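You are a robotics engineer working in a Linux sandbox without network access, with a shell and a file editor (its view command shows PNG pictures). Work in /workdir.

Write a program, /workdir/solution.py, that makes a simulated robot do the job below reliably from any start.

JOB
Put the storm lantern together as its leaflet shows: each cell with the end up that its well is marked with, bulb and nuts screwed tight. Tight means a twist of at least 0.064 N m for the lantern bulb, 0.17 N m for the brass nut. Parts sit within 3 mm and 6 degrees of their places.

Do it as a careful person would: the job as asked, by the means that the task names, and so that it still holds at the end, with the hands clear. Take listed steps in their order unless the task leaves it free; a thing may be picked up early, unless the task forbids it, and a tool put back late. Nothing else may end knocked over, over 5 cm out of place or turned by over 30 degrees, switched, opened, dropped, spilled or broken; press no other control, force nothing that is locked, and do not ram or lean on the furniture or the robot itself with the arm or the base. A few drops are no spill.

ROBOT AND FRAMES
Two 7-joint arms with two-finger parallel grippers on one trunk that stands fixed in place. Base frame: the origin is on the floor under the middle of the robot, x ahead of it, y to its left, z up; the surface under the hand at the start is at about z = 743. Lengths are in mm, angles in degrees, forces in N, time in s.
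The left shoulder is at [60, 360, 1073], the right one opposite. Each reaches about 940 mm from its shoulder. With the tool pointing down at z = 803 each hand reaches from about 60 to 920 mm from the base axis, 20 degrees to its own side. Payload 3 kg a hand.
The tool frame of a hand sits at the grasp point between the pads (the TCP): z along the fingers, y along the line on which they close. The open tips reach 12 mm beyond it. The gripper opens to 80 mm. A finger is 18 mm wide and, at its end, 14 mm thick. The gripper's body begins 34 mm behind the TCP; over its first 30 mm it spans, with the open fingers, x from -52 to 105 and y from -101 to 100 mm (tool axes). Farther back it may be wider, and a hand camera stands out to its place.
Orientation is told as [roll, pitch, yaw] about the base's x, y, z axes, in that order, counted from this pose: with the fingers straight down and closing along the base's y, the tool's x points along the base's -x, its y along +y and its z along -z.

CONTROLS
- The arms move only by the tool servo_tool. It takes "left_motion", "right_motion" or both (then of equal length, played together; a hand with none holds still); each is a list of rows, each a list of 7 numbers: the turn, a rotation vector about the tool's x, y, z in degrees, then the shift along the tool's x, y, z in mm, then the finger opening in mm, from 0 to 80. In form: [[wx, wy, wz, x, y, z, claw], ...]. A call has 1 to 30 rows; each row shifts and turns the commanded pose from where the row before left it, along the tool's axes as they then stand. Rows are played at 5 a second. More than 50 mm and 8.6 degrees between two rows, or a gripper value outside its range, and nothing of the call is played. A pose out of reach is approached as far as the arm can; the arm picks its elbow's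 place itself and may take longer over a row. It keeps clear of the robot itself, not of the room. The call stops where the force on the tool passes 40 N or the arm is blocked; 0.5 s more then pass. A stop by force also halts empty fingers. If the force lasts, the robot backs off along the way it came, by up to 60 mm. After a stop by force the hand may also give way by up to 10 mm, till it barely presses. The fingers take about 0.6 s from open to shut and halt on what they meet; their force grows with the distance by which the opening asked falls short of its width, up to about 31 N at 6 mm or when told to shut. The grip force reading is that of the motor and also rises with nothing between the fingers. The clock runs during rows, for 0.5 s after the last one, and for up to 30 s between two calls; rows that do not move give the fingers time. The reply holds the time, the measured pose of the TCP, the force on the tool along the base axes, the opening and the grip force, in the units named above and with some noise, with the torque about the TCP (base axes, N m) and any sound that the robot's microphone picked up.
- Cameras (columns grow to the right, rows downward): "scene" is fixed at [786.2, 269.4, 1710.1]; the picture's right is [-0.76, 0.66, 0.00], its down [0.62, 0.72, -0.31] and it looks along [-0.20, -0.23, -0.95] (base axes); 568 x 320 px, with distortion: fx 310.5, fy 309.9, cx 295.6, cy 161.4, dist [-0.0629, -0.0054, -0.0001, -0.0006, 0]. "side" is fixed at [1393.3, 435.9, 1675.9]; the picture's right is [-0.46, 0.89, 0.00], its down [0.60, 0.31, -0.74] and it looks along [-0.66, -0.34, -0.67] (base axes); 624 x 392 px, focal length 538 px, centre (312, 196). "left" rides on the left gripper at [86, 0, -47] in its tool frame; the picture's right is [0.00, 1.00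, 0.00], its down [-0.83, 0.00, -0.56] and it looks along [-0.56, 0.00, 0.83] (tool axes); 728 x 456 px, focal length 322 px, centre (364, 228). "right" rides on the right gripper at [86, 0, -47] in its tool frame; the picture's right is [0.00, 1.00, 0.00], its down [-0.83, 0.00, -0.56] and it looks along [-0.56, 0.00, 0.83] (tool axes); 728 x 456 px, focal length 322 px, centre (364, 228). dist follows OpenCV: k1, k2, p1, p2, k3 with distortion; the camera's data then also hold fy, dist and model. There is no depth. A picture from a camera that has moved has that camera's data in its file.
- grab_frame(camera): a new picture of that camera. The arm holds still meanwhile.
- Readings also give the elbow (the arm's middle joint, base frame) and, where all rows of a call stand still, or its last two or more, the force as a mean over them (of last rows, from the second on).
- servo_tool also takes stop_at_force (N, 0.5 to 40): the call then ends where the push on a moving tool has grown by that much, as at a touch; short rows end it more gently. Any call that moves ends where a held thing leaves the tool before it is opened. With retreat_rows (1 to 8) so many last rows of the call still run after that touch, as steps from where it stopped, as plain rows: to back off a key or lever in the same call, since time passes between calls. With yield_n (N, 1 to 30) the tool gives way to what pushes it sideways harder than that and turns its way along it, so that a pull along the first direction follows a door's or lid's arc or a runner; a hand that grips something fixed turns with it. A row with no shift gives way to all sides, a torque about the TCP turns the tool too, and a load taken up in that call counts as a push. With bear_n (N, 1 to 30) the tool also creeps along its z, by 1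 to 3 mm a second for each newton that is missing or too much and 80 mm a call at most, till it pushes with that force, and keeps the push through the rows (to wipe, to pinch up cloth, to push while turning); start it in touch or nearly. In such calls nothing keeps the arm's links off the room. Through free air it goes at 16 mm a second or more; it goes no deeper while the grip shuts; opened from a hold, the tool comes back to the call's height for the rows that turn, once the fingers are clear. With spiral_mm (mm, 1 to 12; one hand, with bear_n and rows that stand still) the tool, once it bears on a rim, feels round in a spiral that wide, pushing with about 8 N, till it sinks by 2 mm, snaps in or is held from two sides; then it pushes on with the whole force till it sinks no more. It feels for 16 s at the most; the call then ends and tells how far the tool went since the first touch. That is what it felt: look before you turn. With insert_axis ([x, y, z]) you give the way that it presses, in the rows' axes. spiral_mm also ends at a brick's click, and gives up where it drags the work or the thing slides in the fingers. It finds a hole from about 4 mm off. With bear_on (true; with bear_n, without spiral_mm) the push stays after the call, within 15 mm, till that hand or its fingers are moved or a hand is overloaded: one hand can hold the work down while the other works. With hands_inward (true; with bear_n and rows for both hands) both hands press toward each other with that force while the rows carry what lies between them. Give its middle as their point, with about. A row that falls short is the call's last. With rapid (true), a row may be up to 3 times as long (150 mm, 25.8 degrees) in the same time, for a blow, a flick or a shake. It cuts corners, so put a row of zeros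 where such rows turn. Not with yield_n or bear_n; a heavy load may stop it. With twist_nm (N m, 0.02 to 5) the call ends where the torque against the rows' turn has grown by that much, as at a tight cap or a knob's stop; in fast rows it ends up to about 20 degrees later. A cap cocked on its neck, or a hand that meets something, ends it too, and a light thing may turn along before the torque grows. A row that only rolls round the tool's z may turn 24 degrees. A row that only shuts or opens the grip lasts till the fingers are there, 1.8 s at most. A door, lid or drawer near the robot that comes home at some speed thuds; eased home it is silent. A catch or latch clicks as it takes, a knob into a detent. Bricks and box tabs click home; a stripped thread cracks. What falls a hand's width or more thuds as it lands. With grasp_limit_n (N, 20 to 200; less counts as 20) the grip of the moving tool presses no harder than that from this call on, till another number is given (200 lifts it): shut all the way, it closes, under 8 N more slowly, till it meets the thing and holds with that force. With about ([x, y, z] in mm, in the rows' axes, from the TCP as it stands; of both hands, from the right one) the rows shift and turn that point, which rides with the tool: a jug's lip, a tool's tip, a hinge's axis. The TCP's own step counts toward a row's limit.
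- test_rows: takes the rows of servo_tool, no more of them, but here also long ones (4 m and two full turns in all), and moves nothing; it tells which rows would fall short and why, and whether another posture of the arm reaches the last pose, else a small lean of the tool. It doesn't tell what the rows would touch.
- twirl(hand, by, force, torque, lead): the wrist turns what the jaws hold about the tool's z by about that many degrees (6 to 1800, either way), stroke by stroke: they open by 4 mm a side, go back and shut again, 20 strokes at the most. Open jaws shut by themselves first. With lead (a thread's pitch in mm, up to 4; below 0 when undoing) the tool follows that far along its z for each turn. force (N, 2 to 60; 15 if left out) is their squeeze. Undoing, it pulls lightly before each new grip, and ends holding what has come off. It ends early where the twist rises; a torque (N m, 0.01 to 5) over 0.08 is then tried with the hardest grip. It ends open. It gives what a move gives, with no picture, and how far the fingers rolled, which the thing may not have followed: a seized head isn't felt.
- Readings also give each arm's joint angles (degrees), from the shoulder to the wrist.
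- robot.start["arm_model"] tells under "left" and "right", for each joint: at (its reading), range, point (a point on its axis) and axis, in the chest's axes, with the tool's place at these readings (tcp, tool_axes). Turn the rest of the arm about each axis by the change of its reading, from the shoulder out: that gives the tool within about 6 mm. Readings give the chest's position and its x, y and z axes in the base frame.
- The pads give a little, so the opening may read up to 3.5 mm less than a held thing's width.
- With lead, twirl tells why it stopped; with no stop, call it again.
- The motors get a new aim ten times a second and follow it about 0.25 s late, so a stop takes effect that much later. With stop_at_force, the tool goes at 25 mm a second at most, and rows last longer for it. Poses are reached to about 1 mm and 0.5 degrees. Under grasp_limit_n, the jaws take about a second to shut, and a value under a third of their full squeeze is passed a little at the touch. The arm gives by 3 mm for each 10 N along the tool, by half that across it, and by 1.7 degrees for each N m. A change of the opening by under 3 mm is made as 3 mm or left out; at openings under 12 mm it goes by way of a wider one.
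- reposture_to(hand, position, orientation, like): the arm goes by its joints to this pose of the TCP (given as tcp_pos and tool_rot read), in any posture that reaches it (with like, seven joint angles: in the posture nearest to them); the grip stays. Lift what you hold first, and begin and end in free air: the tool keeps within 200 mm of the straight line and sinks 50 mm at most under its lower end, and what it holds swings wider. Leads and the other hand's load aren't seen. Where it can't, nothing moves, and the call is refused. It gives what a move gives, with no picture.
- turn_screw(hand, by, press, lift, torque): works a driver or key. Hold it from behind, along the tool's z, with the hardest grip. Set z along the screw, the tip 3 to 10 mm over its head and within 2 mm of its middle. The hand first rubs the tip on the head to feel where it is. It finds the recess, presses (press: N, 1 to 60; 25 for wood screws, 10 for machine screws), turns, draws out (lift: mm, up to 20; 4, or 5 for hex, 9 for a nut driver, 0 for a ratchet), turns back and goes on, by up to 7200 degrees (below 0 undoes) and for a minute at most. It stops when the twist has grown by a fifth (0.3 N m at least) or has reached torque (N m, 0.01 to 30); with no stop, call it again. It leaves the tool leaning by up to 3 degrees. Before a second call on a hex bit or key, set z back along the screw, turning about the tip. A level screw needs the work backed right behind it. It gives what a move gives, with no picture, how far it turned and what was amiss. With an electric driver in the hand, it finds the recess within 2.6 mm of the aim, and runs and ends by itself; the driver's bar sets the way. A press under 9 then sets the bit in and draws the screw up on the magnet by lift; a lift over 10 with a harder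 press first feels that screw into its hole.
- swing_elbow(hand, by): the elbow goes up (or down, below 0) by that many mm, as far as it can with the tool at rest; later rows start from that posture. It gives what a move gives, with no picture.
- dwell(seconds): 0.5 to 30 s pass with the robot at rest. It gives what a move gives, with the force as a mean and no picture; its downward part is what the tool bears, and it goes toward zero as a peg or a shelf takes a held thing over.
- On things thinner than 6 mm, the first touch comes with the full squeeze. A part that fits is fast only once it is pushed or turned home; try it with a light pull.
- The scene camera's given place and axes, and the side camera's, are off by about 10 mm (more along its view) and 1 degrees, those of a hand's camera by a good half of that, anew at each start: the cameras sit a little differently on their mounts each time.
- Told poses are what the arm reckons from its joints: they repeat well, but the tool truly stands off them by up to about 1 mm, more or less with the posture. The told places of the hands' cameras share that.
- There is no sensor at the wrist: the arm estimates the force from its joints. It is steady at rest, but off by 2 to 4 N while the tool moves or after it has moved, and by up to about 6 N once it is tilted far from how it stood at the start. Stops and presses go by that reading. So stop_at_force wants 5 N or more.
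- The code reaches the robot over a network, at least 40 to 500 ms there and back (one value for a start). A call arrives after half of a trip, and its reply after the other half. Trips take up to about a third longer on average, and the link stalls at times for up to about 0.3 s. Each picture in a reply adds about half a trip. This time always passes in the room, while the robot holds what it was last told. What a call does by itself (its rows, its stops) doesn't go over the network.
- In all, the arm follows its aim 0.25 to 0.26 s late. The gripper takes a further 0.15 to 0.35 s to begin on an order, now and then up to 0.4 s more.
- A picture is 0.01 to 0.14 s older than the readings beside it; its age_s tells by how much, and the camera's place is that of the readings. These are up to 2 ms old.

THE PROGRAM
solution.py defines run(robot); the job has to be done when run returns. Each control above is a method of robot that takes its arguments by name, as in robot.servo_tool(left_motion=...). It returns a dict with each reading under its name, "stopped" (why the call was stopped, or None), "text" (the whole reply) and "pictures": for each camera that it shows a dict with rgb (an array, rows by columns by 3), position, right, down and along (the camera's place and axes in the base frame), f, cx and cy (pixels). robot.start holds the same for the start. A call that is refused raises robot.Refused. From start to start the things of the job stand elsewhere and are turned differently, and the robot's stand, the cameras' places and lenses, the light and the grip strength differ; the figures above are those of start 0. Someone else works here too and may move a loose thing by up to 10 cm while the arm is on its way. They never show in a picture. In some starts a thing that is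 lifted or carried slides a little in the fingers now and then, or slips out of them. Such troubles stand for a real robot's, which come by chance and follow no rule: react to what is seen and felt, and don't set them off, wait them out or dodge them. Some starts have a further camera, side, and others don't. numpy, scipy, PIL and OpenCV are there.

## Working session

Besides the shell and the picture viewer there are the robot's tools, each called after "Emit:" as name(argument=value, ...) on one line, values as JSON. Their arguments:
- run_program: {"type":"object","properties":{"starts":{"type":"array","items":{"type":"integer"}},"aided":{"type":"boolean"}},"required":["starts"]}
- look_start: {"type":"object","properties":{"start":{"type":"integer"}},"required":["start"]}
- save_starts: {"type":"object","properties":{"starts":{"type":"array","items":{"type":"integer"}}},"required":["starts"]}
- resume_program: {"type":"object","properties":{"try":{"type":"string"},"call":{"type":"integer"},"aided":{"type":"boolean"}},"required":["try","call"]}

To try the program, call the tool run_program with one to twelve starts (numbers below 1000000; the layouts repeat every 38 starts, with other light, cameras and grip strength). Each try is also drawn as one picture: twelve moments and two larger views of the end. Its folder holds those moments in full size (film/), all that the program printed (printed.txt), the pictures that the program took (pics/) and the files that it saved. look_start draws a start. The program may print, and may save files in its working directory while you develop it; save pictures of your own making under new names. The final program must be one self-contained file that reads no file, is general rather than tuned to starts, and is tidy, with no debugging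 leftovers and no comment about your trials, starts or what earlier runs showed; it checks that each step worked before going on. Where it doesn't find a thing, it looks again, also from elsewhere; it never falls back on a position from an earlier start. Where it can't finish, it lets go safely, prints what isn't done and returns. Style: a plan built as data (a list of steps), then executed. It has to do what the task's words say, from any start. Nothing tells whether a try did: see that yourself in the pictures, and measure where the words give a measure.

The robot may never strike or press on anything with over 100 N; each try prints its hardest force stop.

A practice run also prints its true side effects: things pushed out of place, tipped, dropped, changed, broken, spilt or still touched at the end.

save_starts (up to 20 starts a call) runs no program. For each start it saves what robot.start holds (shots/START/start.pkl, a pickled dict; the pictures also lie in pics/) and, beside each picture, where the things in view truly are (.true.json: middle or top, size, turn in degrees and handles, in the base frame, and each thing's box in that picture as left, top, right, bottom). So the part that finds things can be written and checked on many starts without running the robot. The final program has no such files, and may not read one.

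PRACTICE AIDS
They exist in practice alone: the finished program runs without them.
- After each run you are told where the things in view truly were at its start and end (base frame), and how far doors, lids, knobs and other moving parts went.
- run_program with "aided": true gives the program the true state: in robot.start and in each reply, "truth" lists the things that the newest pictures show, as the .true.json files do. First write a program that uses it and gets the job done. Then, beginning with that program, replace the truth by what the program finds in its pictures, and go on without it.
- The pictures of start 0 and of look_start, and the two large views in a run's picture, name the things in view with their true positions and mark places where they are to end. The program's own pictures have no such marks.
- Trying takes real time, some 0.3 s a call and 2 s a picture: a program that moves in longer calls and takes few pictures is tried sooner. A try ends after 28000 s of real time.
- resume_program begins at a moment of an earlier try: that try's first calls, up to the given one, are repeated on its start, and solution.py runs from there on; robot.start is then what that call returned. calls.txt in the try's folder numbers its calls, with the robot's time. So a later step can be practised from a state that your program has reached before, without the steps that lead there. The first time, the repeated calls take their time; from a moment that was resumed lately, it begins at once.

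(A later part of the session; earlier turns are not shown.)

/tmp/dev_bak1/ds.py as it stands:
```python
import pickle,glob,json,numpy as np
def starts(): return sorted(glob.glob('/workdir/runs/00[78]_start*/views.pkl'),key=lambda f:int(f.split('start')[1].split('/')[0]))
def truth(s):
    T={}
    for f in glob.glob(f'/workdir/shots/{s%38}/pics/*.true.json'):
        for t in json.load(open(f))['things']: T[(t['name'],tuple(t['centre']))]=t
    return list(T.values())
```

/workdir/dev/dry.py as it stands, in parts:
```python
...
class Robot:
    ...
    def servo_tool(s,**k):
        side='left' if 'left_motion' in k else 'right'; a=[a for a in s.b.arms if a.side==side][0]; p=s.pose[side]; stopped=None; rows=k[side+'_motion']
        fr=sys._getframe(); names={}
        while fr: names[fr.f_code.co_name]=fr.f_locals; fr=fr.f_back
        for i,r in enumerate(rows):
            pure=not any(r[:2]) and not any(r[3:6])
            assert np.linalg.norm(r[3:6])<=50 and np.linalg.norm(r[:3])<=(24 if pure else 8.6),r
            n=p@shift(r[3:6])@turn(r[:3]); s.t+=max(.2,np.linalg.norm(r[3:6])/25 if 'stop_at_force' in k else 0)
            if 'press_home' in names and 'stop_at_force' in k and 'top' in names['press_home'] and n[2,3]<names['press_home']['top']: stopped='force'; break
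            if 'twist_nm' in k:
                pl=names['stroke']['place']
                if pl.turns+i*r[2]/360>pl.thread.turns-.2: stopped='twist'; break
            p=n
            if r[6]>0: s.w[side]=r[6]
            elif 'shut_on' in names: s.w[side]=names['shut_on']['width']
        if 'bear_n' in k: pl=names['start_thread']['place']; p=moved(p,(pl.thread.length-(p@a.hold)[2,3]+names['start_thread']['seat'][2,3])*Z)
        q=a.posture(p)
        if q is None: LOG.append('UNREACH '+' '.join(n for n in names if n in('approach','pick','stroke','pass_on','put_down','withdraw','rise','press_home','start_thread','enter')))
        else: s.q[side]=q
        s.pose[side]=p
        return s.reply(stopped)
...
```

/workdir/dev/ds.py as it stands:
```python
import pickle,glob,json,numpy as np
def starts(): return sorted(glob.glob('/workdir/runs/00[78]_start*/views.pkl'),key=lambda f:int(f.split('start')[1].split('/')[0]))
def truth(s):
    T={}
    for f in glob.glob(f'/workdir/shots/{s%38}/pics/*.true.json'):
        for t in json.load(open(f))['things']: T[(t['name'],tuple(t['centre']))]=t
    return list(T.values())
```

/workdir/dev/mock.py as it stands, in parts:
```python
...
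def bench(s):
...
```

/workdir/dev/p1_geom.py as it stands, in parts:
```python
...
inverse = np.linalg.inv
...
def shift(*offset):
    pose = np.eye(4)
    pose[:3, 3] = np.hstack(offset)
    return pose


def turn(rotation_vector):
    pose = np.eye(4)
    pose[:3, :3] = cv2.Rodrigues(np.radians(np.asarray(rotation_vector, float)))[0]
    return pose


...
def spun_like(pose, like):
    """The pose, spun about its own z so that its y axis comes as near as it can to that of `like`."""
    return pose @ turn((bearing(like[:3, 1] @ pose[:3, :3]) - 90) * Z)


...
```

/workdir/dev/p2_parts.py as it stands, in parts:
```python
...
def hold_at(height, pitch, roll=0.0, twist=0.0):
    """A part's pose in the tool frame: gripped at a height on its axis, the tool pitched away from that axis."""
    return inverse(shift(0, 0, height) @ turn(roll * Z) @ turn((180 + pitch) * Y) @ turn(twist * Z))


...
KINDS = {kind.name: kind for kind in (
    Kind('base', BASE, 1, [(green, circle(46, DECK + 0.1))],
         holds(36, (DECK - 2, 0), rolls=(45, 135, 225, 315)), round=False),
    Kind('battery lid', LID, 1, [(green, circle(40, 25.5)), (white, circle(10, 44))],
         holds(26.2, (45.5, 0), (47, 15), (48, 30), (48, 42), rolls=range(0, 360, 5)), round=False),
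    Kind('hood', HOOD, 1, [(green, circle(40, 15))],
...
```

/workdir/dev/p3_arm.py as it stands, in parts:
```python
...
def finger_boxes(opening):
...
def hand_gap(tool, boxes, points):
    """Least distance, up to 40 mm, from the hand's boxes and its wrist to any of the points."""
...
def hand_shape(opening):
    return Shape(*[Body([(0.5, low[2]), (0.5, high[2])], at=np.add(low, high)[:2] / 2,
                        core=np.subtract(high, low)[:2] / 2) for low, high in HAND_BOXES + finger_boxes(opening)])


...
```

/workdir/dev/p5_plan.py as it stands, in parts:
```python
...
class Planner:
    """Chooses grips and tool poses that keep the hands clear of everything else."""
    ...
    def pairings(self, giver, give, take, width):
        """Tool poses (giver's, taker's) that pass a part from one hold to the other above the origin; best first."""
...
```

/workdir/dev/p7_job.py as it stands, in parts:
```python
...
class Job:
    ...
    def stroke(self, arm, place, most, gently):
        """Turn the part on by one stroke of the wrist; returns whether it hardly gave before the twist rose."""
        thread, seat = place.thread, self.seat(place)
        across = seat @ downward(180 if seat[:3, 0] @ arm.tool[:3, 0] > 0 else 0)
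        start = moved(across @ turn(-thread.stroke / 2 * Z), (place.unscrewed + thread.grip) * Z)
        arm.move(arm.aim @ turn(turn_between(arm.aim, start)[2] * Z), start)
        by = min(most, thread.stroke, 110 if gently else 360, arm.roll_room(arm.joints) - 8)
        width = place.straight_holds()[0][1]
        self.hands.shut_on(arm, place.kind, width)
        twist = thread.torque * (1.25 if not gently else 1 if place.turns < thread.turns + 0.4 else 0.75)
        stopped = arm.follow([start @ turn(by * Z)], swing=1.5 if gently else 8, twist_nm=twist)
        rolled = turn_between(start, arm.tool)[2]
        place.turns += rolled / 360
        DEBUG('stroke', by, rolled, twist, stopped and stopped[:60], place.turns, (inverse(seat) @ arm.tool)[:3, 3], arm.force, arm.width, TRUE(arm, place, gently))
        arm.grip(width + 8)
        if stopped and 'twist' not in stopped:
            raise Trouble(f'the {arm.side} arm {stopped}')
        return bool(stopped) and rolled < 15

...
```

```bash
cd /workdir/dev; sed -i "s/if stopped and 'twist' not in stopped:/if stopped and 'torque grew' not in stopped:/" p7_job.py; sed -i "s/stopped='twist'/stopped='torque grew'/" dry.py; grep -h "TROUBLE" ../runs/033_start*/log.txt -H | grep -v "torque grew" | sed 's/..\/runs\/033_//' | cut -c1-250; cat /tmp/mv.py; cat /tmp/v2.py; python3 /tmp/mv.py 033
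```

```text
start10/log.txt:537 #66 TROUBLE the right arm stopped in row 4 (right hand): the held thing left the tool; the commanded pose is now the measured one @ move:838 < pick:1518 < fetch:1594 < enter:1696 < put_in:1794 < attempt:1961
start18/log.txt:121 #26 TROUBLE the left arm stopped (left hand): the held thing left the tool; the commanded pose is now the measured one @ hop:864 < swing:876 < travel:986 < go:1004 < go_over:1007 < approach:1658 < enter:1701 < put_in:1794 < attemp
start18/log.txt:636 #80 TROUBLE the right arm stopped in row 4 (right hand): the held thing left the tool; the commanded pose is now the measured one @ move:838 < pick:1518 < fetch:1594 < enter:1696 < put_in:1794 < attempt:1961
start2/log.txt:116 #27 TROUBLE the cell has left the fingers @ height:1645 < down_to:1691 < enter:1706 < put_in:1794 < attempt:1961
start2/log.txt:546 #79 TROUBLE the left arm stopped in row 4 (left hand): the held thing left the tool; the commanded pose is now the measured one @ rise:960 < travel:985 < go:1004 < put_down:1571 < fetch:1598 < enter:1696 < start_thread:1823 < attem
start2/log.txt:578 #87 TROUBLE the bulb cannot be passed on as it is held @ pass_on:1541 < fetch:1597 < enter:1696 < start_thread:1823 < attempt:1961
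start2/log.txt:634 #97 TROUBLE the bulb cannot be passed on as it is held @ pass_on:1541 < fetch:1597 < enter:1696 < start_thread:1823 < attempt:1961
start29/log.txt:113 #23 TROUBLE the right arm stopped in row 4 (right hand): the held thing left the tool; the commanded pose is now the measured one @ move:838 < pick:1518 < fetch:1594 < enter:1696 < put_in:1794 < attempt:1961
start29/log.txt:619 #82 TROUBLE the bulb cannot be passed on as it is held @ pass_on:1541 < fetch:1597 < enter:1696 < start_thread:1823 < attempt:1961
start4/log.txt:148 #28 TROUBLE the left arm stopped in row 4 (left hand): the held thing left the tool; the commanded pose is now the measured one @ move:838 < pick:1518 < fetch:1594 < enter:1696 < put_in:1794 < attempt:1961
start7/log.txt:485 #59 TROUBLE the right arm stopped in row 4 (right hand): the held thing left the tool; the commanded pose is now the measured one @ move:838 < pick:1518 < fetch:1594 < enter:1696 < put_in:1794 < attempt:1961
start7/log.txt:529 #66 TROUBLE the right arm stopped in row 4 (right hand): the held thing left the tool; the commanded pose is now the measured one @ move:838 < pick:1518 < fetch:1594 < enter:1696 < put_in:1794 < attempt:1961
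start7/log.txt:788 #96 TROUBLE the right hand does not see the bulb in the other hand @ pass_on:1556 < fetch:1597 < enter:1696 < start_thread:1823 < attempt:1961
import pickle,sys,glob,numpy as np,re
for r in sorted(glob.glob('/workdir/runs/%s_start*'%sys.argv[1]),key=lambda s:int(s.split('start')[1])):
    V=pickle.load(open(r+'/views.pkl','rb')); print(r.split('/')[-1])
    for l in open(r+'/log.txt'):
        if re.search('left the|leaves|heard|not confirmed|search',l): print('   ',l.strip()[:210])
exec(open('/workdir/dev/L.py').read())
V=runviews(sys.argv[1]); ims=[]
for n in map(int,sys.argv[2:]):
    v=V[n]; im=(255*(v.raw[...,::-1]/255.)**.8).astype(np.uint8).copy()
    things=[(KINDS[k].shape,p) for k,p,_ in v.d['parts']]
    if v.d['held']: things.append((KINDS[v.d['held'][0]].shape,v.tool@v.d['held'][1]))
    for sh,po in things:
        p,_=sh.edges(apply(inverse(po),v.camera[:3,3])); Q=apply(po,p); Q=Q[v.shows(Q)]
        for q in v.project(Q)[::2]: cv2.circle(im,tuple((q*16).round().astype(int)),9,(0,0,255),-1,cv2.LINE_AA,4)
    cv2.putText(im,str(n),(5,20),0,.7,(255,255,0),2); ims.append(im)
if len(ims)%2: ims.append(ims[0]*0)
cv2.imwrite('/tmp/a.png',np.vstack([np.hstack(ims[i:i+2]) for i in range(0,len(ims),2)]))
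033_start2
    116 #27 TROUBLE the cell has left the fingers @ height:1645 < down_to:1691 < enter:1706 < put_in:1794 < attempt:1961
    544 #79 CALL 318 servo_tool stopped in row 4 (left hand): the held thing left the tool; the commanded pose is now the measured one []
    546 #79 TROUBLE the left arm stopped in row 4 (left hand): the held thing left the tool; the commanded pose is now the measured one @ rise:960 < travel:985 < go:1004 < put_down:1571 < fetch:1598 < enter:1696 < 
    555 #82 search bulb 230 [534.9 80.2 756.7|t89.0 y12.0] 0.82 3
    606 #89 not confirmed bulb [525.6 94.9 758.1|t90.0 y-150.0] [526.9 95.4 760.3|t94.6 y122.9] 0.39
    612 #92 search bulb 230 [520.5 89.5 758.3|t90.7 y120.0] 0.88 3
033_start4
    147 #28 CALL 89 servo_tool stopped in row 4 (left hand): the held thing left the tool; the commanded pose is now the measured one []
    148 #28 TROUBLE the left arm stopped in row 4 (left hand): the held thing left the tool; the commanded pose is now the measured one @ move:838 < pick:1518 < fetch:1594 < enter:1696 < put_in:1794 < attempt:1961
    158 #31 search cell 230 [779.8 115.7 742.8|t0.6 y0.0] 0.88 3
033_start5
    103 #27 search brass nut 440 [390.4 225.3 741.7|t1.3 y-0.0] 0.55 3
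033_start6
033_start7
    484 #59 CALL 243 servo_tool stopped in row 4 (right hand): the held thing left the tool; the commanded pose is now the measured one []
    485 #59 TROUBLE the right arm stopped in row 4 (right hand): the held thing left the tool; the commanded pose is now the measured one @ move:838 < pick:1518 < fetch:1594 < enter:1696 < put_in:1794 < attempt:196
    498 #62 search battery lid 230 [792.6 -35.6 741.6|t0.2 y1.9] 0.77 3
    528 #66 CALL 264 servo_tool stopped in row 4 (right hand): the held thing left the tool; the commanded pose is now the measured one []
    529 #66 TROUBLE the right arm stopped in row 4 (right hand): the held thing left the tool; the commanded pose is now the measured one @ move:838 < pick:1518 < fetch:1594 < enter:1696 < put_in:1794 < attempt:196
    541 #69 search battery lid 230 [792.3 -34.9 741.3|t0.1 y3.1] 0.75 3
033_start8
    477 #64 not confirmed battery lid [780.9 -64.5 744.6|t0.3 y173.8] [781.6 -63.5 744.6|t0.3 y175.2] 0.01
    486 #67 search battery lid 230 [749.0 17.7 743.4|t0.2 y172.1] 0.85 3
033_start10
    264 #37 not confirmed cell [758.3 110.4 743.9|t0.4 y0.0] [759.0 108.2 743.9|t1.8 y0.0] 0.01
    275 #40 search cell 230 [705.5 121.7 743.5|t0.2 y0.0] 0.76 3
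    535 #66 CALL 277 servo_tool stopped in row 4 (right hand): the held thing left the tool; the commanded pose is now the measured one []
    537 #66 TROUBLE the right arm stopped in row 4 (right hand): the held thing left the tool; the commanded pose is now the measured one @ move:838 < pick:1518 < fetch:1594 < enter:1696 < put_in:1794 < attempt:196
    548 #69 search battery lid 230 [721.2 -68.0 742.9|t0.2 y29.1] 0.84 3
    790 #96 not confirmed bulb [586.4 93.4 759.0|t92.0 y120.0] [587.4 93.2 759.4|t92.8 y118.3] 0.34
    800 #99 search bulb 230 [582.1 91.5 757.7|t90.0 y-60.0] 0.72 3
033_start11
    691 #79 not confirmed bulb [635.1 24.4 758.1|t90.0 y-120.0] [636.3 25.2 755.8|t85.2 y-31.2] 0.38
    709 #82 search bulb 230 [636.8 29.3 758.3|t90.2 y156.0] 0.8 1
033_start13
    582 #76 not confirmed bulb [606.1 14.4 758.1|t90.5 y125.6] [605.6 15.5 758.3|t90.7 y125.6] 0.41
    597 #79 search bulb 230 [609.0 17.3 758.4|t90.7 y120.0] 0.79 1
033_start18
    120 #26 CALL 68 reposture_to stopped (left hand): the held thing left the tool; the commanded pose is now the measured one ['heard: thud']
    121 #26 TROUBLE the left arm stopped (left hand): the held thing left the tool; the commanded pose is now the measured one @ hop:864 < swing:876 < travel:986 < go:1004 < go_over:1007 < approach:1658 < enter:170
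    132 #29 search cell 230 [591.3 150.9 757.8|t90.1 y96.0] 0.79 3
    634 #80 CALL 332 servo_tool stopped in row 4 (right hand): the held thing left the tool; the commanded pose is now the measured one []
    636 #80 TROUBLE the right arm stopped in row 4 (right hand): the held thing left the tool; the commanded pose is now the measured one @ move:838 < pick:1518 < fetch:1594 < enter:1696 < put_in:1794 < attempt:196
    650 #83 search battery lid 230 [709.2 -58.3 741.9|t0.1 y163.1] 0.73 3
033_start24
033_start29
    112 #23 CALL 61 servo_tool stopped in row 4 (right hand): the held thing left the tool; the commanded pose is now the measured one []
    113 #23 TROUBLE the right arm stopped in row 4 (right hand): the held thing left the tool; the commanded pose is now the measured one @ move:838 < pick:1518 < fetch:1594 < enter:1696 < put_in:1794 < attempt:196
    126 #26 search cell 230 [405.4 88.3 741.5|t0.3 y-0.0] 0.83 3
```

```bash
cd /workdir/dev; cat p2_view.py p2_find.py; cat mock.py
```

```text
# ---------------------------------------------------------------- pictures

CAMERA = np.array([85.7, 0.0, -47.0])


def nudge(change):
    """Small change of a pose, given as a turn and a shift."""
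    return shift(change[3:]) @ turn(change[:3])


class View:
    """A picture from a hand camera."""

    def __init__(self, arm, picture):
        self.arm, self.tool, self.width = arm, arm.tool, arm.width
        self.told = shift(apply(arm.tool, CAMERA))
        self.told[:3, :3] = Rotation.from_matrix(np.array([picture[k] for k in ('right', 'down', 'along')]).T).as_matrix()
        self.focal, self.centre = picture['f'], np.array([picture['cx'], picture['cy']]) - 0.5
        self.image = cv2.GaussianBlur(np.asarray(picture['rgb'], np.float32), (0, 0), 0.6)
        self.blockers = []
        self.mask_fingers()

    def mask_fingers(self):
        self.free = np.zeros(self.image.shape[:2], np.uint8)
        self.free[4:-4, 4:-4] = 1
        for box in finger_boxes(self.width):
            outline = self.project(apply(self.tool, box_corners(box, 1.0)))
            cv2.fillConvexPoly(self.free, cv2.convexHull(outline.round().astype(np.int32)), 0)

    @property
    def camera(self):
        return self.told @ nudge(self.arm.mount_error)

    def project(self, points, camera=None):
        local = apply(inverse(self.camera if camera is None else camera), points)
        return self.centre + self.focal * local[..., :2] / np.maximum(local[..., 2:], 1)

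    def sample(self, pixels):
        grid = pixels.reshape(len(pixels), -1, 2).astype(np.float32)
        return cv2.remap(self.image, grid, None, cv2.INTER_CUBIC, borderMode=cv2.BORDER_REPLICATE).reshape(*pixels.shape[:-1], 3)

    def shows(self, points, others=()):
        """Which of the points are in the picture, behind neither the fingers nor other things."""
        columns, rows = np.clip(self.project(points).round(), 0, np.array(self.free.shape[::-1]) - 1).astype(int).T
        seen, eye = self.free[rows, columns] > 0, self.camera[:3, 3]
        for shape, pose in [*others, *self.blockers]:
            back = inverse(pose)
            seen[seen] = ~shape.hides(apply(back, points[seen]), apply(back, eye))
        return seen

    def match(self, things, reach, others=()):
        """Seek the lines of (shape, pose) pairs within `reach` pixels of where they should show."""
        points, tangents = [], []
        for k, (shape, pose) in enumerate(things):
            own, ways = shape.edges(apply(inverse(pose), self.camera[:3, 3]))
            seen = self.shows(apply(pose, own), [*things[:k], *things[k + 1:], *others])
            points.append(apply(pose, own[seen]))
            tangents.append(ways[seen] @ pose[:3, :3].T)
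        points, tangents = np.concatenate(points), np.concatenate(tangents)
        if not len(points):
            return Match(self, points, np.zeros((0, 2)), np.zeros((0, 2)), np.zeros(0))
        pixels = self.project(points)
        along = unit(self.project(points + 0.3 * tangents) - pixels)
        normals = along[:, ::-1] * (1, -1)
        offsets = np.arange(-reach - 1, reach + 1.01, 0.5)
        lines = pixels[:, None] + offsets[:, None] * normals[:, None]
        colours = sum(self.sample(lines + k * along[:, None]) for k in (-1.2, 0, 1.2)) / 3
        slope = np.linalg.norm(colours[:, 2:] - colours[:, :-2], axis=2)
        before, middle, after = slope[:, :-2], slope[:, 1:-1], slope[:, 2:]
        offsets = offsets[2:-2]
        worth = np.where((middle >= before) & (middle > after), middle / (middle + 12), 0)
        best = np.argmax(worth * np.exp(-0.5 * (offsets / (0.8 * reach)) ** 2), axis=1)
        a, b, c, strength = (values[np.arange(len(best)), best] for values in (before, middle, after, worth))
        found = offsets[best] + 0.25 * np.clip((a - c) / np.minimum(a - 2 * b + c, -1e-6), -1, 1)
        return Match(self, points, normals, pixels + found[:, None] * normals, np.clip(strength * 1.6 - 0.2, 0, 1))


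@dataclass
class Match:
    """Points in the room, with the lines in a picture that they should lie on."""
    view: View
    points: np.ndarray
    normals: np.ndarray
    pixels: np.ndarray
    strength: np.ndarray

    def misses(self, motion, camera=None):
        return np.einsum('ij,ij->i', self.view.project(apply(motion, self.points), camera) - self.pixels, self.normals)


def solve(misses, strength, start, spread, scale):
    """Robust least squares; each unknown is expected within its `spread` of zero."""
    values, free = np.array(start, float), np.flatnonzero(spread)
    for _ in range(4):
        now = misses(values)
        slopes = np.array([misses(values + 0.01 * np.eye(len(values))[k]) - now for k in free]).T / 0.01
        weighted = slopes.T * (strength / (1 + (now / scale) ** 2) ** 2)
        prior = 1 / np.asarray(spread, float)[free] ** 2
        values[free] -= np.linalg.solve(weighted @ slopes + np.diag(prior), weighted @ now + prior * values[free])
    return values


def fit(things, views, pivot, spread, others=(), reach=6):
    """The motion that lays the things' lines onto the pictures, and the share of the lines found.

    `spread` tells how far they may turn about, and shift along, the axes of `pivot`.
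    """
    def motion(values):
        return pivot @ nudge(values) @ inverse(pivot)

    def misses(values):
        return np.concatenate([match.misses(motion(values) @ inverse(tried)) for match in matches])
    change = np.zeros(6)
    for within in [r for r in (24, 16, 11, 8, 6, 4, 3, 2) if r <= reach]:
        tried = motion(change)
        matches = [view.match([(shape, tried @ pose) for shape, pose in things], within, others) for view in views]
        strength = np.concatenate([match.strength for match in matches])
        if len(strength) < 15:
            return np.eye(4), 0.0
        change = solve(misses, strength, change, spread, within / 2.5)
    return motion(change), float(np.mean(np.minimum(2 * strength, 1) * np.exp(-misses(change) ** 2)))


# ---------------------------------------------------------------- finding things

class Survey:
    """Pictures laid onto level planes over a square of the table."""
    GRID = 2.0

    def __init__(self, views, middle, half):
        self.views, self.corner = views, np.array(middle[:2], float) - half
        self.size = int(2 * half / self.GRID) + 1
        self.levels = {}

    def lines_at(self, height):
        """How strongly, and at which doubled angle, the pictures show a line at each grid point."""
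        if height not in self.levels:
            total, count = np.zeros((2, self.size, self.size), np.float32), 0
            ys, xs = np.mgrid[:self.size, :self.size].astype(np.float32) * self.GRID
            for view in self.views:
                plane = inverse(view.camera) @ shift(self.corner, height)
                local = plane[:3][:, [0, 1, 3]] * (self.GRID, self.GRID, 1)
                lens = np.array([[view.focal, 0, view.centre[0]], [0, view.focal, view.centre[1]], [0, 0, 1]])
                flat, free = (cv2.warpPerspective(image, lens @ local, xs.shape, flags=cv2.INTER_LINEAR | cv2.WARP_INVERSE_MAP)
                              for image in (view.image, view.free))
                eye = (view.camera[:3, 3] - np.r_[self.corner, height]).astype(np.float32)
                steepness = eye[2] ** 2 / ((xs - eye[0]) ** 2 + (ys - eye[1]) ** 2 + eye[2] ** 2)
                ahead = plane[2, 0] * xs + plane[2, 1] * ys + plane[2, 3] > 0
                weight = cv2.erode(free, np.ones((3, 3))) * ahead * np.clip(steepness * 2 - 0.6, 0, 1).astype(np.float32)
                dx, dy = (cv2.Sobel(flat, -1, *order, scale=1 / 8) for order in ((1, 0), (0, 1)))
                xx, yy, xy = (np.einsum('ijk,ijk->ij', a, b) for a, b in ((dx, dx), (dy, dy), (dx, dy)))
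                total += np.array([xx - yy, 2 * xy]) * (weight / (xx + yy + 6))
                count = count + weight
            self.levels[height] = total / (count + 0.25)
        return self.levels[height]

    def candidates(self, shape, rest, yaws, number):
        """The likeliest poses of a shape that lies on the table as `rest` says."""
        points, tangents = shape.edges(apply(inverse(rest), (3, 2, 3000)))
        points, tangents = apply(rest, points), tangents @ rest[:3, :3].T
        low = (np.abs(tangents[:, 2]) < 0.5) & (points[:, 2] < points[:, 2].min() + 110)
        points, tangents = points[low], tangents[low]
        heights = (points[:, 2] / 4).round() * 4
        half = int(np.hypot(points[:, 0], points[:, 1]).max() / self.GRID) + 2
        scores = []
        for yaw in yaws:
            columns, rows = (apply(turn(yaw * Z), points)[:, :2] / self.GRID + half).round().astype(int).T
            angles = 2 * (np.arctan2(tangents[:, 1], tangents[:, 0]) + np.radians(yaw + 90))
            score = 0
            for height in np.unique(heights):
                here = heights == height
                for lines, part in zip(self.lines_at(TABLE + height), (np.cos(angles), np.sin(angles))):
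                    kernel = np.zeros((2 * half + 1,) * 2, np.float32)
                    np.add.at(kernel, (rows[here], columns[here]), part[here] / len(points))
                    score = score + cv2.filter2D(lines, -1, kernel, borderType=cv2.BORDER_CONSTANT)
            scores.append(score)
        scores = np.array(scores)
        best = scores.max(axis=0)
        rows, columns = np.nonzero((best == cv2.dilate(best, np.ones((9, 9)))) & (best > 0.08))
        order = np.argsort(-best[rows, columns])[:number]
        return [shift(self.corner + self.GRID * np.array([columns[k], rows[k]]), TABLE)
                @ turn(yaws[scores[:, rows[k], columns[k]].argmax()] * Z) @ rest for k in order]

    def find(self, kind, tilts, number, known):
        """Parts of a kind that rest at one of the tilts and are none of the known ones, the surest first."""
        found = []
        for tilt in tilts:
            yaws = np.arange(0, 180, 6) if not kind.round else np.arange(0, 360, 12) if tilt % 180 else [0]
            for pose in self.candidates(kind.shape, kind.resting(tilt), yaws, number + 4 + len(known)):
                part = Part(kind, pose)
                if not any(part.overlaps(other) for other in known) and rate(part, self.views, known) > kind.least_score:
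                    belief = (1 if part.sights > 1 else 0.75) * (1 if tilt == kind.tilts[0] else 0.9)
                    found.append((belief * part.score, part))
        parts = []
        for _, part in sorted(found, key=lambda pair: -pair[0]):
            if not any(part.overlaps(other) for other in [*known, *parts]):
                parts.append(part)
        return parts[:number]


def best_views(views, part, others):
    """The nearest pictures of the part, all from the same camera."""
    probes = part.cloud[::max(1, len(part.cloud) // 40)]

    def worth(view):
        ray = view.camera[:3, 3] - part.middle
        return view.shows(probes, others).mean() ** 2 * ray[2] / (ray @ ray)
    ranked = sorted(((worth(view), view) for view in views), key=lambda pair: -pair[0])
    top, first = ranked[0]
    return [view for value, view in ranked if view.arm is first.arm and value >= top / 2][:3]


def rate(part, views, known):
    """Fit a part that rests on the table to the pictures; returns how sure it is that it is there."""
    others = [other.thing for other in known if np.linalg.norm(other.middle - part.middle) < 250]
    views = best_views(views, part, others)
    tilt = 6 if part.kind.tippy else 0.2
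    motion, score = fit([part.thing], views, shift(part.middle), (tilt, tilt, 6, 4, 4, 1), others)
    part.pose = spun_like(motion @ part.pose, part.pose) if part.kind.round else motion @ part.pose
    part.score = score * min(1.0, 0.3 + 1.4 * colour_share(part, views, others))
    part.sights = len(views)
    return part.score


def colour_share(part, views, others):
    """Share of the part's telltale spots that show in the colour they should have."""
    hits = []
    for view in views:
        round_it = np.array([np.r_[part.middle[:2], TABLE] + 50 * heading(a) for a in range(0, 360, 20)])
        ground = np.median(view.sample(view.project(round_it))[:, 1]) + 3
        for test, spots in part.kind.colours:
            spots = apply(part.pose, spots)
            spots = spots[view.shows(spots, [part.thing, *others])]
            if len(spots):
                red, green, blue = np.log(np.maximum(view.sample(view.project(spots)), 0) + 3).T
                hits += list(test(red - green, blue - green, green - np.log(ground)))
    return float(np.mean(hits)) if hits else 1.0


def sight_base(view, middle, half, yaws):
    """The base as one picture shows it, allowing for a camera that sits askew; None if it is not there."""
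    survey, best, least = Survey([view], middle, half), None, 0.6
    for lift in (0, 12, -12, 24, -24):
        for guess in survey.candidates(BASE, shift(0, 0, lift), yaws, 2):
            for pose in (guess, guess @ turn(90 * Z)):
                motion, score = fit([(BASE, pose)], [view], view.camera, (0.7, 0.7, 2, 6, 6, 10), reach=8)
                if score > least and colour_share(Part(KINDS['base'], motion @ pose), [view], ()) > 0.3:
                    best, least = motion @ pose, score
        if least > 0.7:
            break
    return best


def calibrate(arm, base, views):
    """Work out from pictures of the base how the camera truly sits on its mount.

    Returns the base's pose as this arm reckons it, and the share of the base's lines that agree.
    """
    def misses(values):
        pose, error = base @ nudge(values[:6]), nudge(values[6:])
        return np.concatenate([match.misses(pose @ inverse(seen), match.view.told @ error) for seen, match in sights])
    sights = []
    for view in views:
        seen = sight_base(view, base[:3, 3], 100, bearing(base[:3, 0]) + np.array([-3, 0, 3]))
        if seen is not None:
            seen = seen if seen[:3, 0] @ base[:3, 0] > 0 else seen @ turn(180 * Z)
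            if angle_between(seen[:3, 0], base[:3, 0]) < 10:
                sights.append((seen, view.match([(BASE, seen)], 2)))
    if len(sights) < 4:
        return base, 0.0
    strength = np.concatenate([match.strength for _, match in sights])
    values = np.zeros(12)
    for scale in (100, 10, 3, 1, 0.8):
        values = solve(misses, strength, values, (0.05, 0.05, 10, 20, 20, 2, 1, 1, 1, 6, 6, 10), scale)
    arm.mount_error = values[6:]
    for view in views:
        view.mask_fingers()
    return base @ nudge(values[:6]), float(np.mean(np.abs(misses(values))[strength > 0.3] < 1))
exec(open('/workdir/dev/L.py').read())
def DEBUG(*a): pass
for _f in ('p4_bench','p5_plan'): exec(compile(open(f'/workdir/dev/{_f}.py').read(),_f,'exec'),globals())
class Rob: pass
def bench(s):
    r=Rob(); r.start=pickle.load(open(f'/workdir/shots/{s}/start.pkl','rb')); b=Bench(r)
    for t in truth(s):
        n=[k for k in KINDS if t['name'] in (k,'lantern '+k)]
        if not n: continue
        k=KINDS[n[0]]
        if n[0]=='base': b.base=Part(k,tpose(t),True)
        elif n[0]=='bulb': b.parts.append(Part(k,shift(t['centre'][:2],743)@turn(t['yaw']*Z)@k.resting(90)))
        else: b.parts.append(Part(k,shift(t['centre'][:2],743)@turn(t['yaw']*Z)))
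    b.border=ConvexHull(b.obstacles()[:-1,:2]).equations
    return b
```

```bash
cd /workdir/runs; grep -h "closed\|TROUBLE\|regard battery" 033_start7/log.txt | cut -c1-150 | sed -n 1,40p; echo; for s in 10 18; do grep -h "closed batt\|TROUBLE\|regard battery" 033_start$s/log.txt | cut -c1-150|head -8; done; echo; awk '$1>=520 && $1<=700' 033_start2/log.txt | grep -v "went\|lantern" | cut -c1-170
```

```text
118 #23 closed cell 32.2 38.8 [0.5 0.5 0.1]
176 #30 closed cell 32.2 39.0 [0.3 1.1 1.6]
242 #37 closed cell 32.5 38.6 [ 4.5  1.9 -0.3]
281 #41 closed cell 32.5 38.8 [-0.3  1.2  1.1]
364 #48 closed cell 32.5 38.8 [2.2 0.5 0.8]
407 #52 closed cell 32.2 38.9 [-0.8  2.   0.4]
484 #59 closed battery lid 25.5 38.7 [-0.8  0.1  1.8]
485 #59 TROUBLE the right arm stopped in row 4 (right hand): the held thing left the tool; the commanded pose is now the measured one @ move:838 < pic
528 #66 closed battery lid 25.5 39.2 [-2.   1.7 -0.2]
529 #66 TROUBLE the right arm stopped in row 4 (right hand): the held thing left the tool; the commanded pose is now the measured one @ move:838 < pic
571 #73 closed battery lid 25.5 38.4 [-0.9  0.6  0.7]
574 #74 regard battery lid [ 0.42  0.59 -0.02] [-0.23 -0.08 -0.06] 0.6
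589 #75 regard battery lid [-0.06 -0.03  0.29] [ 0.19  0.11 -0.07] 0.59
626 #77 closed battery lid 24.8 39.2 [1.3 0.3 0.9]
628 #78 regard battery lid [-0.12  0.02  0.19] [-0.33 -0.08  0.04] 0.57
637 #80 regard battery lid [ 0.25  0.22 -0.32] [ 0.2  -0.17 -0.14] 0.66
641 #81 regard battery lid [-0.06  0.08  0.04] [ 0.27 -0.06  0.1 ] 0.65
649 #82 regard battery lid [ 0.05 -0.09 -0.02] [-0.03  0.08  0.08] 0.65
692 #85 closed reflector cone 42.0 38.5 [1.1 0.6 2. ]
750 #92 closed bulb 28.7 38.4 [0.9 0.  1.9]
788 #96 TROUBLE the right hand does not see the bulb in the other hand @ pass_on:1556 < fetch:1597 < enter:1696 < start_thread:1823 < attempt:1961
842 #99 closed bulb 28.7 38.8 [-2.5  2.9 -0.6]
896 #103 TROUBLE the right arm stopped in row 3 (right hand): the torque grew by the amount asked; the commanded pose is now the measured one @ stroke
952 #107 TROUBLE the right arm stopped in row 4 (right hand): the torque grew by the amount asked; the commanded pose is now the measured one @ stroke
1034 #114 TROUBLE the right arm stopped in row 6 (right hand): the torque grew by the amount asked; the commanded pose is now the measured one @ strok
1066 #119 TROUBLE the right arm stopped in row 2 (right hand): the torque grew by the amount asked; the commanded pose is now the measured one @ strok
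1096 #124 TROUBLE the right arm stopped in row 3 (right hand): the torque grew by the amount asked; the commanded pose is now the measured one @ strok

535 #66 closed battery lid 25.7 33.5 [1.7 0.4 0. ]
537 #66 TROUBLE the right arm stopped in row 4 (right hand): the held thing left the tool; the commanded pose is now the measured one @ move:838 < pic
571 #73 closed battery lid 25.7 33.6 [ 1.1 -0.3  0.1]
574 #74 regard battery lid [ 0.37 -0.09 -0.19] [ 0.01 -0.09 -0.07] 0.61
582 #76 regard battery lid [ 0.06 -0.11  0.23] [0.19 0.32 0.03] 0.6
586 #77 regard battery lid [ 0.04 -0.03  0.04] [ 0.01 -0.05  0.01] 0.63
592 #78 regard battery lid [-0.11  0.19 -0.06] [-0.03 -0.11 -0.1 ] 0.61
997 #114 TROUBLE the right arm stopped in row 8 (right hand): the torque grew by the amount asked; the commanded pose is now the measured one @ stroke
121 #26 TROUBLE the left arm stopped (left hand): the held thing left the tool; the commanded pose is now the measured one @ hop:864 < swing:876 < tra
634 #80 closed battery lid 25.6 30.9 [1.  0.5 0.9]
636 #80 TROUBLE the right arm stopped in row 4 (right hand): the held thing left the tool; the commanded pose is now the measured one @ move:838 < pic
674 #87 closed battery lid 25.6 30.9 [-0.8  0.1  0.4]
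676 #88 regard battery lid [ 0.32 -0.42 -0.09] [-0.17 -0.18 -0.1 ] 0.61
683 #90 regard battery lid [-0.15  0.16  0.09] [0.07 0.42 0.26] 0.61
688 #91 regard battery lid [-0.01  0.03  0.02] [0.22 0.01 0.05] 0.61
694 #92 regard battery lid [-0.08 -0.02 -0.07] [-0.23 -0.04 -0.04] 0.61

520 #76 inspect reflector cone 0.78 0.79 0.25
520 #76 STEP set the bulb in its socket k10 call 304
520 #76 route bulb left [517.4 77.8 758.5|t90.0 y12.0] 2.11 57.5 False True
530 #77 pick look bulb [517.0 77.3 758.9|t90.8 y9.5] 0.83
538 #78 pick look bulb [516.9 77.1 757.3|t89.8 y-166.3] 0.78
543 #78 closed bulb 57.7 26.4 [-0.8  1.1 -1.3]
544 #79 regard bulb [-0.3  -1.43  0.13] [-0.04  0.07 -0.89] 0.78
544 #79 CALL 318 servo_tool stopped in row 4 (left hand): the held thing left the tool; the commanded pose is now the measured one []
546 #79 TROUBLE the left arm stopped in row 4 (left hand): the held thing left the tool; the commanded pose is now the measured one @ rise:960 < travel:985 < go:1004 < pu
555 #82 search bulb 230 [534.9 80.2 756.7|t89.0 y12.0] 0.82 3
560 #84 verify bulb [535.2 80.3 756.0|t88.5 y10.5] 0.86 2
560 #84 route bulb left [535.2 80.3 756.0|t88.5 y10.5] 13.04 30.2 True False
564 #85 pick look bulb [535.1 80.7 757.2|t90.1 y159.1] 0.9
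573 #86 pick look bulb [534.8 80.6 758.0|t90.4 y176.9] 0.83
577 #86 closed bulb 28.9 25.8 [0.3 0.3 0.4]
578 #87 regard bulb [ 1.85  0.1  -0.87] [0.   0.28 0.87] 0.66
578 #87 TROUBLE the bulb cannot be passed on as it is held @ pass_on:1541 < fetch:1597 < enter:1696 < start_thread:1823 < attempt:1961
595 #88 regard bulb [-0.01  0.07  0.2 ] [ 0.    0.51 -0.5 ] 0.75
603 #88 route bulb left [525.6 94.9 758.1|t90.0 y-150.0] 1.98 30.2 True False
606 #89 not confirmed bulb [525.6 94.9 758.1|t90.0 y-150.0] [526.9 95.4 760.3|t94.6 y122.9] 0.39
606 #89 pick look bulb [525.6 94.9 758.1|t90.0 y-150.0] 0.39
612 #92 search bulb 230 [520.5 89.5 758.3|t90.7 y120.0] 0.88 3
616 #94 verify bulb [520.6 89.6 759.2|t91.1 y120.0] 0.86 2
616 #94 route bulb left [520.6 89.6 759.2|t91.1 y120.0] 2.16 30.2 True False
621 #95 pick look bulb [520.7 89.7 758.4|t90.3 y119.7] 0.91
628 #96 pick look bulb [520.6 89.3 757.2|t90.1 y117.4] 0.8
633 #96 closed bulb 29.1 25.7 [-0.3  1.8 -0.7]
634 #97 regard bulb [ 1.55  0.41 -1.13] [0.   0.51 0.52] 0.73
634 #97 TROUBLE the bulb cannot be passed on as it is held @ pass_on:1541 < fetch:1597 < enter:1696 < start_thread:1823 < attempt:1961
649 #98 regard bulb [-0.16  0.09  0.09] [ 0.01 -0.09 -0.28] 0.72
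659 #98 route bulb left [525.6 94.9 758.1|t90.0 y30.0] 1.98 30.2 True False
661 #99 pick look bulb [526.3 93.8 758.1|t90.4 y105.1] 0.89
670 #100 pick look bulb [526.4 93.7 757.7|t90.4 y105.2] 0.82
675 #100 closed bulb 29.1 25.7 [-0.4  0.9  0. ]
676 #101 regard bulb [ 1.15 -0.   -0.69] [0.   0.47 0.23] 0.76
676 #101 meeting [635.8 89.9 821.0|t151.7 y115.7] [645.0 70.0 833.0|t118.0 y115.0]
688 #102 regard bulb [ 0.1  -0.1  -0.15] [-0.   -0.22  0.41] 0.66
```

```bash
cd /workdir/runs; awk '$1>=590 && $1<=700' 033_start29/log.txt | grep -v "went\|lantern" | cut -c1-170; echo; awk '$1>=720 && $1<=850' 033_start7/log.txt | grep -v "went\|lantern" | cut -c1-170; for s in 10 11 13; do echo; grep -B3 -A12 "not confirmed bulb" 033_start$s/log.txt | grep -v "went\|lantern" | cut -c1-150; done
```

```text
598 #79 inspect reflector cone 0.74 1.26 0.25
598 #79 STEP set the bulb in its socket k10 call 333
598 #79 route bulb left [541.5 8.9 757.7|t90.9 y24.0] 5.0 30.2 True False
603 #80 pick look bulb [540.9 9.5 757.3|t89.6 y-174.3] 0.84
613 #81 pick look bulb [540.8 9.4 756.8|t89.8 y178.2] 0.75
617 #81 closed bulb 29.0 31.7 [1.1 0.  2.1]
619 #82 regard bulb [ 2.43  0.38 -1.3 ] [ 0.01  1.24 -0.22] 0.62
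619 #82 TROUBLE the bulb cannot be passed on as it is held @ pass_on:1541 < fetch:1597 < enter:1696 < start_thread:1823 < attempt:1961
637 #82 short left [-0.87  0.32  0.77] [-0.4  -0.    0.14] [ 38.   33.1   0.5 119.3   1.7  26.1 -23.2] [ 38.62  32.85   0.   119.71   1.52  25.77 -22.96] 0.0, 1.0]]
637 #83 regard bulb [ 0.49 -0.1  -0.39] [-0.02 -0.37  0.08] 0.68
647 #83 route bulb left [505.6 14.9 758.1|t90.0 y30.0] 1.25 30.2 True False
650 #84 pick look bulb [507.2 13.3 754.2|t81.4 y-59.9] 0.56
651 #84 route bulb left [507.2 13.3 754.2|t81.4 y-59.9] 2.45 30.2 True False
654 #85 pick look bulb [505.3 12.1 755.6|t84.2 y-56.4] 0.5
663 #86 pick look bulb [503.7 10.0 757.6|t90.0 y30.7] 0.77
666 #86 route bulb left [503.7 10.0 757.6|t90.0 y30.7] 1.26 30.2 True False
669 #87 pick look bulb [503.0 10.2 757.6|t89.9 y18.8] 0.84
677 #88 pick look bulb [503.1 10.3 757.7|t90.2 y45.4] 0.75
681 #88 closed bulb 29.0 31.7 [ 1.8  0.1 -0.6]
682 #89 regard bulb [ 1.88  0.   -0.67] [-0.    0.34  0.13] 0.61
682 #89 meeting [590.9 49.2 821.0|t151.5 y114.8] [600.0 30.0 833.0|t118.0 y115.0]
693 #90 regard bulb [-0.18 -0.03  0.3 ] [-0.    0.15  0.05] 0.64

722 #89 down 11 None 11.16 [1.2 0.6 1.7]
724 #89 down 6 None 5.76 [0.5 1.1 1.3]
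730 #90 inspect reflector cone 0.8 1.3 0.08
730 #90 STEP set the bulb in its socket k10 call 367
730 #90 route bulb left [660.7 122.0 759.1|t89.9 y-108.0] 9.06 30.2 True False
736 #91 pick look bulb [660.7 122.9 759.4|t90.0 y92.0] 0.77
745 #92 pick look bulb [660.5 122.2 758.1|t89.9 y-107.2] 0.82
750 #92 closed bulb 28.7 38.4 [0.9 0.  1.9]
753 #93 regard bulb [ 0.66  0.35 -0.68] [-0.03  0.5  -0.17] 0.71
753 #93 meeting [455.6 90.1 821.0|t136.5 y115.0] [465.0 70.0 833.0|t118.0 y-155.0]
767 #94 regard bulb [-1.14  0.05  0.93] [-0.14  1.51 -1.1 ] 0.44
767 #94 regard bulb [0.75 0.14 1.04] [-0.09  7.5  -0.63] 0.52
783 #95 pass [0.   0.01 1.  ] [-0.19  0.15  3.21] 0.46
788 #96 pass [-0.   -0.05  1.  ] [-0.57  0.34 -1.62] 0.39
788 #96 TROUBLE the right hand does not see the bulb in the other hand @ pass_on:1556 < fetch:1597 < enter:1696 < start_thread:1823 < attempt:1961
798 #96 meeting [564.9 130.2 822.2|t121.3 y80.9] [555.0 110.0 833.0|t118.0 y139.8]
816 #97 regard bulb [-1.2  -0.01 -0.74] [-0.04 -2.17 -0.18] 0.61
832 #98 pass [-0.01 -0.01  1.  ] [ 2.11  1.59 -1.68] 0.78
837 #99 pass [-0.01 -0.01  1.  ] [-0.57 -0.69  0.23] 0.72
842 #99 closed bulb 28.7 38.8 [-2.5  2.9 -0.6]
848 #99 short left [ 0.27 -0.67 -0.77] [-0.19  0.    0.33] [   5.4   55.1    1.    68.    32.6  106.2 -116.1] [   6.01   55.07    0.     68.12   33.33  106.16 -116.77] 0]
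848 #100 regard bulb [ 0.68  0.35 -0.43] [ 0.73  0.85 -0.04] 0.82

775 #94 route bulb left [585.6 94.9 758.1|t90.0 y-150.0] 16.23 30.2 True False
780 #95 pick look bulb [586.4 93.4 759.0|t92.0 y120.0] 0.51
790 #96 not confirmed bulb [586.4 93.4 759.0|t92.0 y120.0] [587.4 93.2 759.4|t92.8 y118.3] 0.34
790 #96 pick look bulb [586.4 93.4 759.0|t92.0 y120.0] 0.34
800 #99 search bulb 230 [582.1 91.5 757.7|t90.0 y-60.0] 0.72 3
805 #101 verify bulb [582.7 91.9 757.0|t88.0 y-59.8] 0.8 2
805 #101 route bulb left [582.7 91.9 757.0|t88.0 y-59.8] 15.68 30.2 True False
812 #102 pick look bulb [581.7 92.1 758.4|t89.9 y-54.7] 0.77
822 #103 pick look bulb [581.6 92.1 758.5|t90.3 y118.0] 0.75

679 #78 route bulb right [635.1 24.4 758.1|t90.0 y-120.0] 3.87 30.2 True False
691 #79 not confirmed bulb [635.1 24.4 758.1|t90.0 y-120.0] [636.3 25.2 755.8|t85.2 y-31.2] 0.38
691 #79 pick look bulb [635.1 24.4 758.1|t90.0 y-120.0] 0.38
709 #82 search bulb 230 [636.8 29.3 758.3|t90.2 y156.0] 0.8 1
715 #84 verify bulb [637.4 28.1 757.5|t88.5 y-30.9] 0.74 2
715 #84 route bulb right [637.4 28.1 757.5|t88.5 y-30.9] 4.1 30.2 True False

568 #74 route bulb left [605.6 14.9 758.1|t90.0 y-150.0] 2.05 30.2 True False
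573 #75 pick look bulb [606.1 14.4 758.1|t90.5 y125.6] 0.54
582 #76 not confirmed bulb [606.1 14.4 758.1|t90.5 y125.6] [605.6 15.5 758.3|t90.7 y125.6] 0.41
582 #76 pick look bulb [606.1 14.4 758.1|t90.5 y125.6] 0.41
597 #79 search bulb 230 [609.0 17.3 758.4|t90.7 y120.0] 0.79 1
602 #81 verify bulb [609.9 16.5 759.2|t89.8 y-60.9] 0.82 2
602 #81 route bulb left [609.9 16.5 759.2|t89.8 y-60.9] 2.09 30.2 True False
```

```bash
cd /workdir/dev; cat L.py; cat > /tmp/pp.py <<'E'
exec(open('/workdir/dev/mock.py').read())
b=bench(2); pl=Planner(b); k=KINDS['bulb']; take=hold_at(47,0)
for pitch in (75,90,105,120,-75,-90,-105,-120):
  for d in ((0,0,0),(1.85,0,-.87),(-1.85,0,.87)):
    give=shift(d)@hold_at(21,pitch); boxes=finger_boxes(29+16); hand=hand_shape(45).cloud; r=[]
    for spin in range(0,360,90):
        between = spun_like(take, np.eye(4)) @ turn(spin * Z) @ inverse(spun_like(give, np.eye(4)))
        r.append(min(hand_gap(pose, boxes, hand) for pose in (between, inverse(between))))
    print(pitch,d,np.round(r,1),len(pl.pairings(b.arms[0],give,take,29)))
k=KINDS['cell']; take=hold_at(5,180)
for h,pitch in ((55,0),(52,15),(50,30),(49,42),(47,55),(44,90),(52,-15),(50,-30),(49,-42),(47,-55),(44,-90)):
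    give=hold_at(h,pitch); boxes=finger_boxes(32.4+16); hand=hand_shape(48).cloud; r=[]
    for spin in range(0,360,90):
        between = spun_like(take, np.eye(4)) @ turn(spin * Z) @ inverse(spun_like(give, np.eye(4)))
        r.append(min(hand_gap(pose, boxes, hand) for pose in (between, inverse(between))))
    print(h,pitch,np.round(r,1),len(pl.pairings(b.arms[0],give,take,32.4)))
E
python3 /tmp/pp.py
```

```text
import sys,pickle,time; sys.path.insert(0,'/workdir'); sys.path.insert(0,'/workdir/dev')
from ds import *
from mont import mont
for _f in ('p0_head','p1_geom','p2_shapes','p2_parts','p2_view','p2_find','p3_arm'):
    exec(compile(open(f'/workdir/dev/{_f}.py').read(),_f,'exec'),globals())
np.set_printoptions(precision=2,suppress=True,linewidth=170)
class FA:
    def __init__(s,side): s.side=side; s.mount_error=np.zeros(6)
def loadviews(f):
    arms={s:FA(s) for s in ('left','right')}; out=[]
    for d in pickle.load(open(f,'rb')):
        a=arms[d['side']]; a.tool=d['tool']; a.width=d['width']
        v=View(a,d['pic']); v.tag=d.get('tag'); v.raw=d['pic']['rgb']; v.joints=d.get('joints'); v.d=d; out.append(v)
    return arms,out
def sno(f): return int(f.split('start')[1].split('/')[0])
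def tpose(t):
    return shift(t['centre'][:2],t['foot_top_z'][0])@turn(t['yaw']*Z)
def draw(v,items,centre=None,half=100,scale=3,gamma=.7,others=()):
    if centre is None: centre=apply(items[0][1],[0,0,min(items[0][0].height/2,40)])
    u=v.project(np.array([centre]))[0].round().astype(int)
    M=np.array([[scale,0,-(u[0]-half)*scale],[0,scale,-(u[1]-half)*scale]],float)
    im=cv2.warpAffine((255*(v.raw[...,::-1]/255.)**gamma).astype(np.uint8),M,(int(2*half*scale),)*2,flags=cv2.INTER_CUBIC)
    for sh,po in items:
        p,_=sh.edges(apply(inverse(po),v.camera[:3,3])); P=apply(po,p); P=P[v.shows(P,others)]
        for q in v.project(P)@M[:,:2].T+M[:,2]: cv2.circle(im,tuple((q*16).round().astype(int)),14,(0,0,255),-1,cv2.LINE_AA,4)
    return im
def calviews(f):
    arms,V=loadviews(f); C=pickle.load(open('/workdir/dev/cal.pkl','rb'))
    for s,a in arms.items(): a.mount_error,a.base=C[sno(f),s]
    for v in V: v.mask_fingers()
    return arms,V
def runviews(r):
    arms={s:FA(s) for s in ('left','right')}; out=[]
    for d in pickle.load(open(f'/workdir/runs/{r}/views.pkl','rb')):
        a=FA(d['side']); a.mount_error=d['mount']; a.tool=d['tool']; a.width=d['width']; a.hold=d['held'] and d['held'][1]
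        d['pic']['rgb']=cv2.imdecode(d['jpg'],1)
        v=View(a,d['pic']); v.tag=d.get('tag'); v.raw=d['pic']['rgb']; v.d=d; v.n=len(out); out.append(v)
    return out
def P(p): return '[%.1f %.1f %.1f|t%.1f y%.1f]'%(*p[:3,3],angle_between(p[:3,2],Z),bearing(p[:3,0]))
75 (0, 0, 0) [0. 0. 0. 0.] 0
75 (1.85, 0, -0.87) [0. 0. 0. 0.] 0
75 (-1.85, 0, 0.87) [0. 0. 0. 0.] 0
90 (0, 0, 0) [0. 0. 0. 0.] 0
90 (1.85, 0, -0.87) [0. 0. 0. 0.] 0
90 (-1.85, 0, 0.87) [0. 0. 0. 0.] 0
105 (0, 0, 0) [1.7 0.  0.  0. ] 43
105 (1.85, 0, -0.87) [3.6 0.  0.  0. ] 43
105 (-1.85, 0, 0.87) [0.2 0.  0.  0. ] 0
120 (0, 0, 0) [0. 0. 0. 0.] 0
120 (1.85, 0, -0.87) [0.9 0.  0.9 0. ] 0
120 (-1.85, 0, 0.87) [0. 0. 0. 0.] 0
-75 (0, 0, 0) [0.  0.  0.3 0. ] 0
-75 (1.85, 0, -0.87) [0. 0. 0. 0.] 0
-75 (-1.85, 0, 0.87) [0.  0.  2.1 0. ] 45
-90 (0, 0, 0) [3. 0. 3. 0.] 56
-90 (1.85, 0, -0.87) [1.1 0.  1.1 0. ] 56
-90 (-1.85, 0, 0.87) [4.8 0.  4.9 0. ] 56
-105 (0, 0, 0) [1.7 2.5 1.7 2.5] 46
-105 (1.85, 0, -0.87) [0.2 0.7 0.2 0.7] 0
-105 (-1.85, 0, 0.87) [3.7 4.4 3.7 4.4] 46
-120 (0, 0, 0) [ 0.  12.8  0.  12.8] 39
-120 (1.85, 0, -0.87) [ 0.  10.9  0.  10.9] 39
-120 (-1.85, 0, 0.87) [ 1.8 14.7  1.8 14.7] 39
55 0 [26.  33.4 26.  33.4] 45
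52 15 [21.  32.  21.  31.5] 44
50 30 [17.9 32.1 17.9 32.1] 43
49 42 [16.7 31.4 16.7 31.5] 40
47 55 [15.3 28.9 15.3 29.1] 42
44 90 [16.  0. 16.  0.] 56
52 -15 [21.  31.5 21.  31.5] 49
50 -30 [17.9 32.  17.9 32. ] 47
49 -42 [16.7 31.5 16.7 31.4] 42
47 -55 [15.3 11.6 15.3 11.6] 43
44 -90 [0. 0. 0. 0.] 0
```

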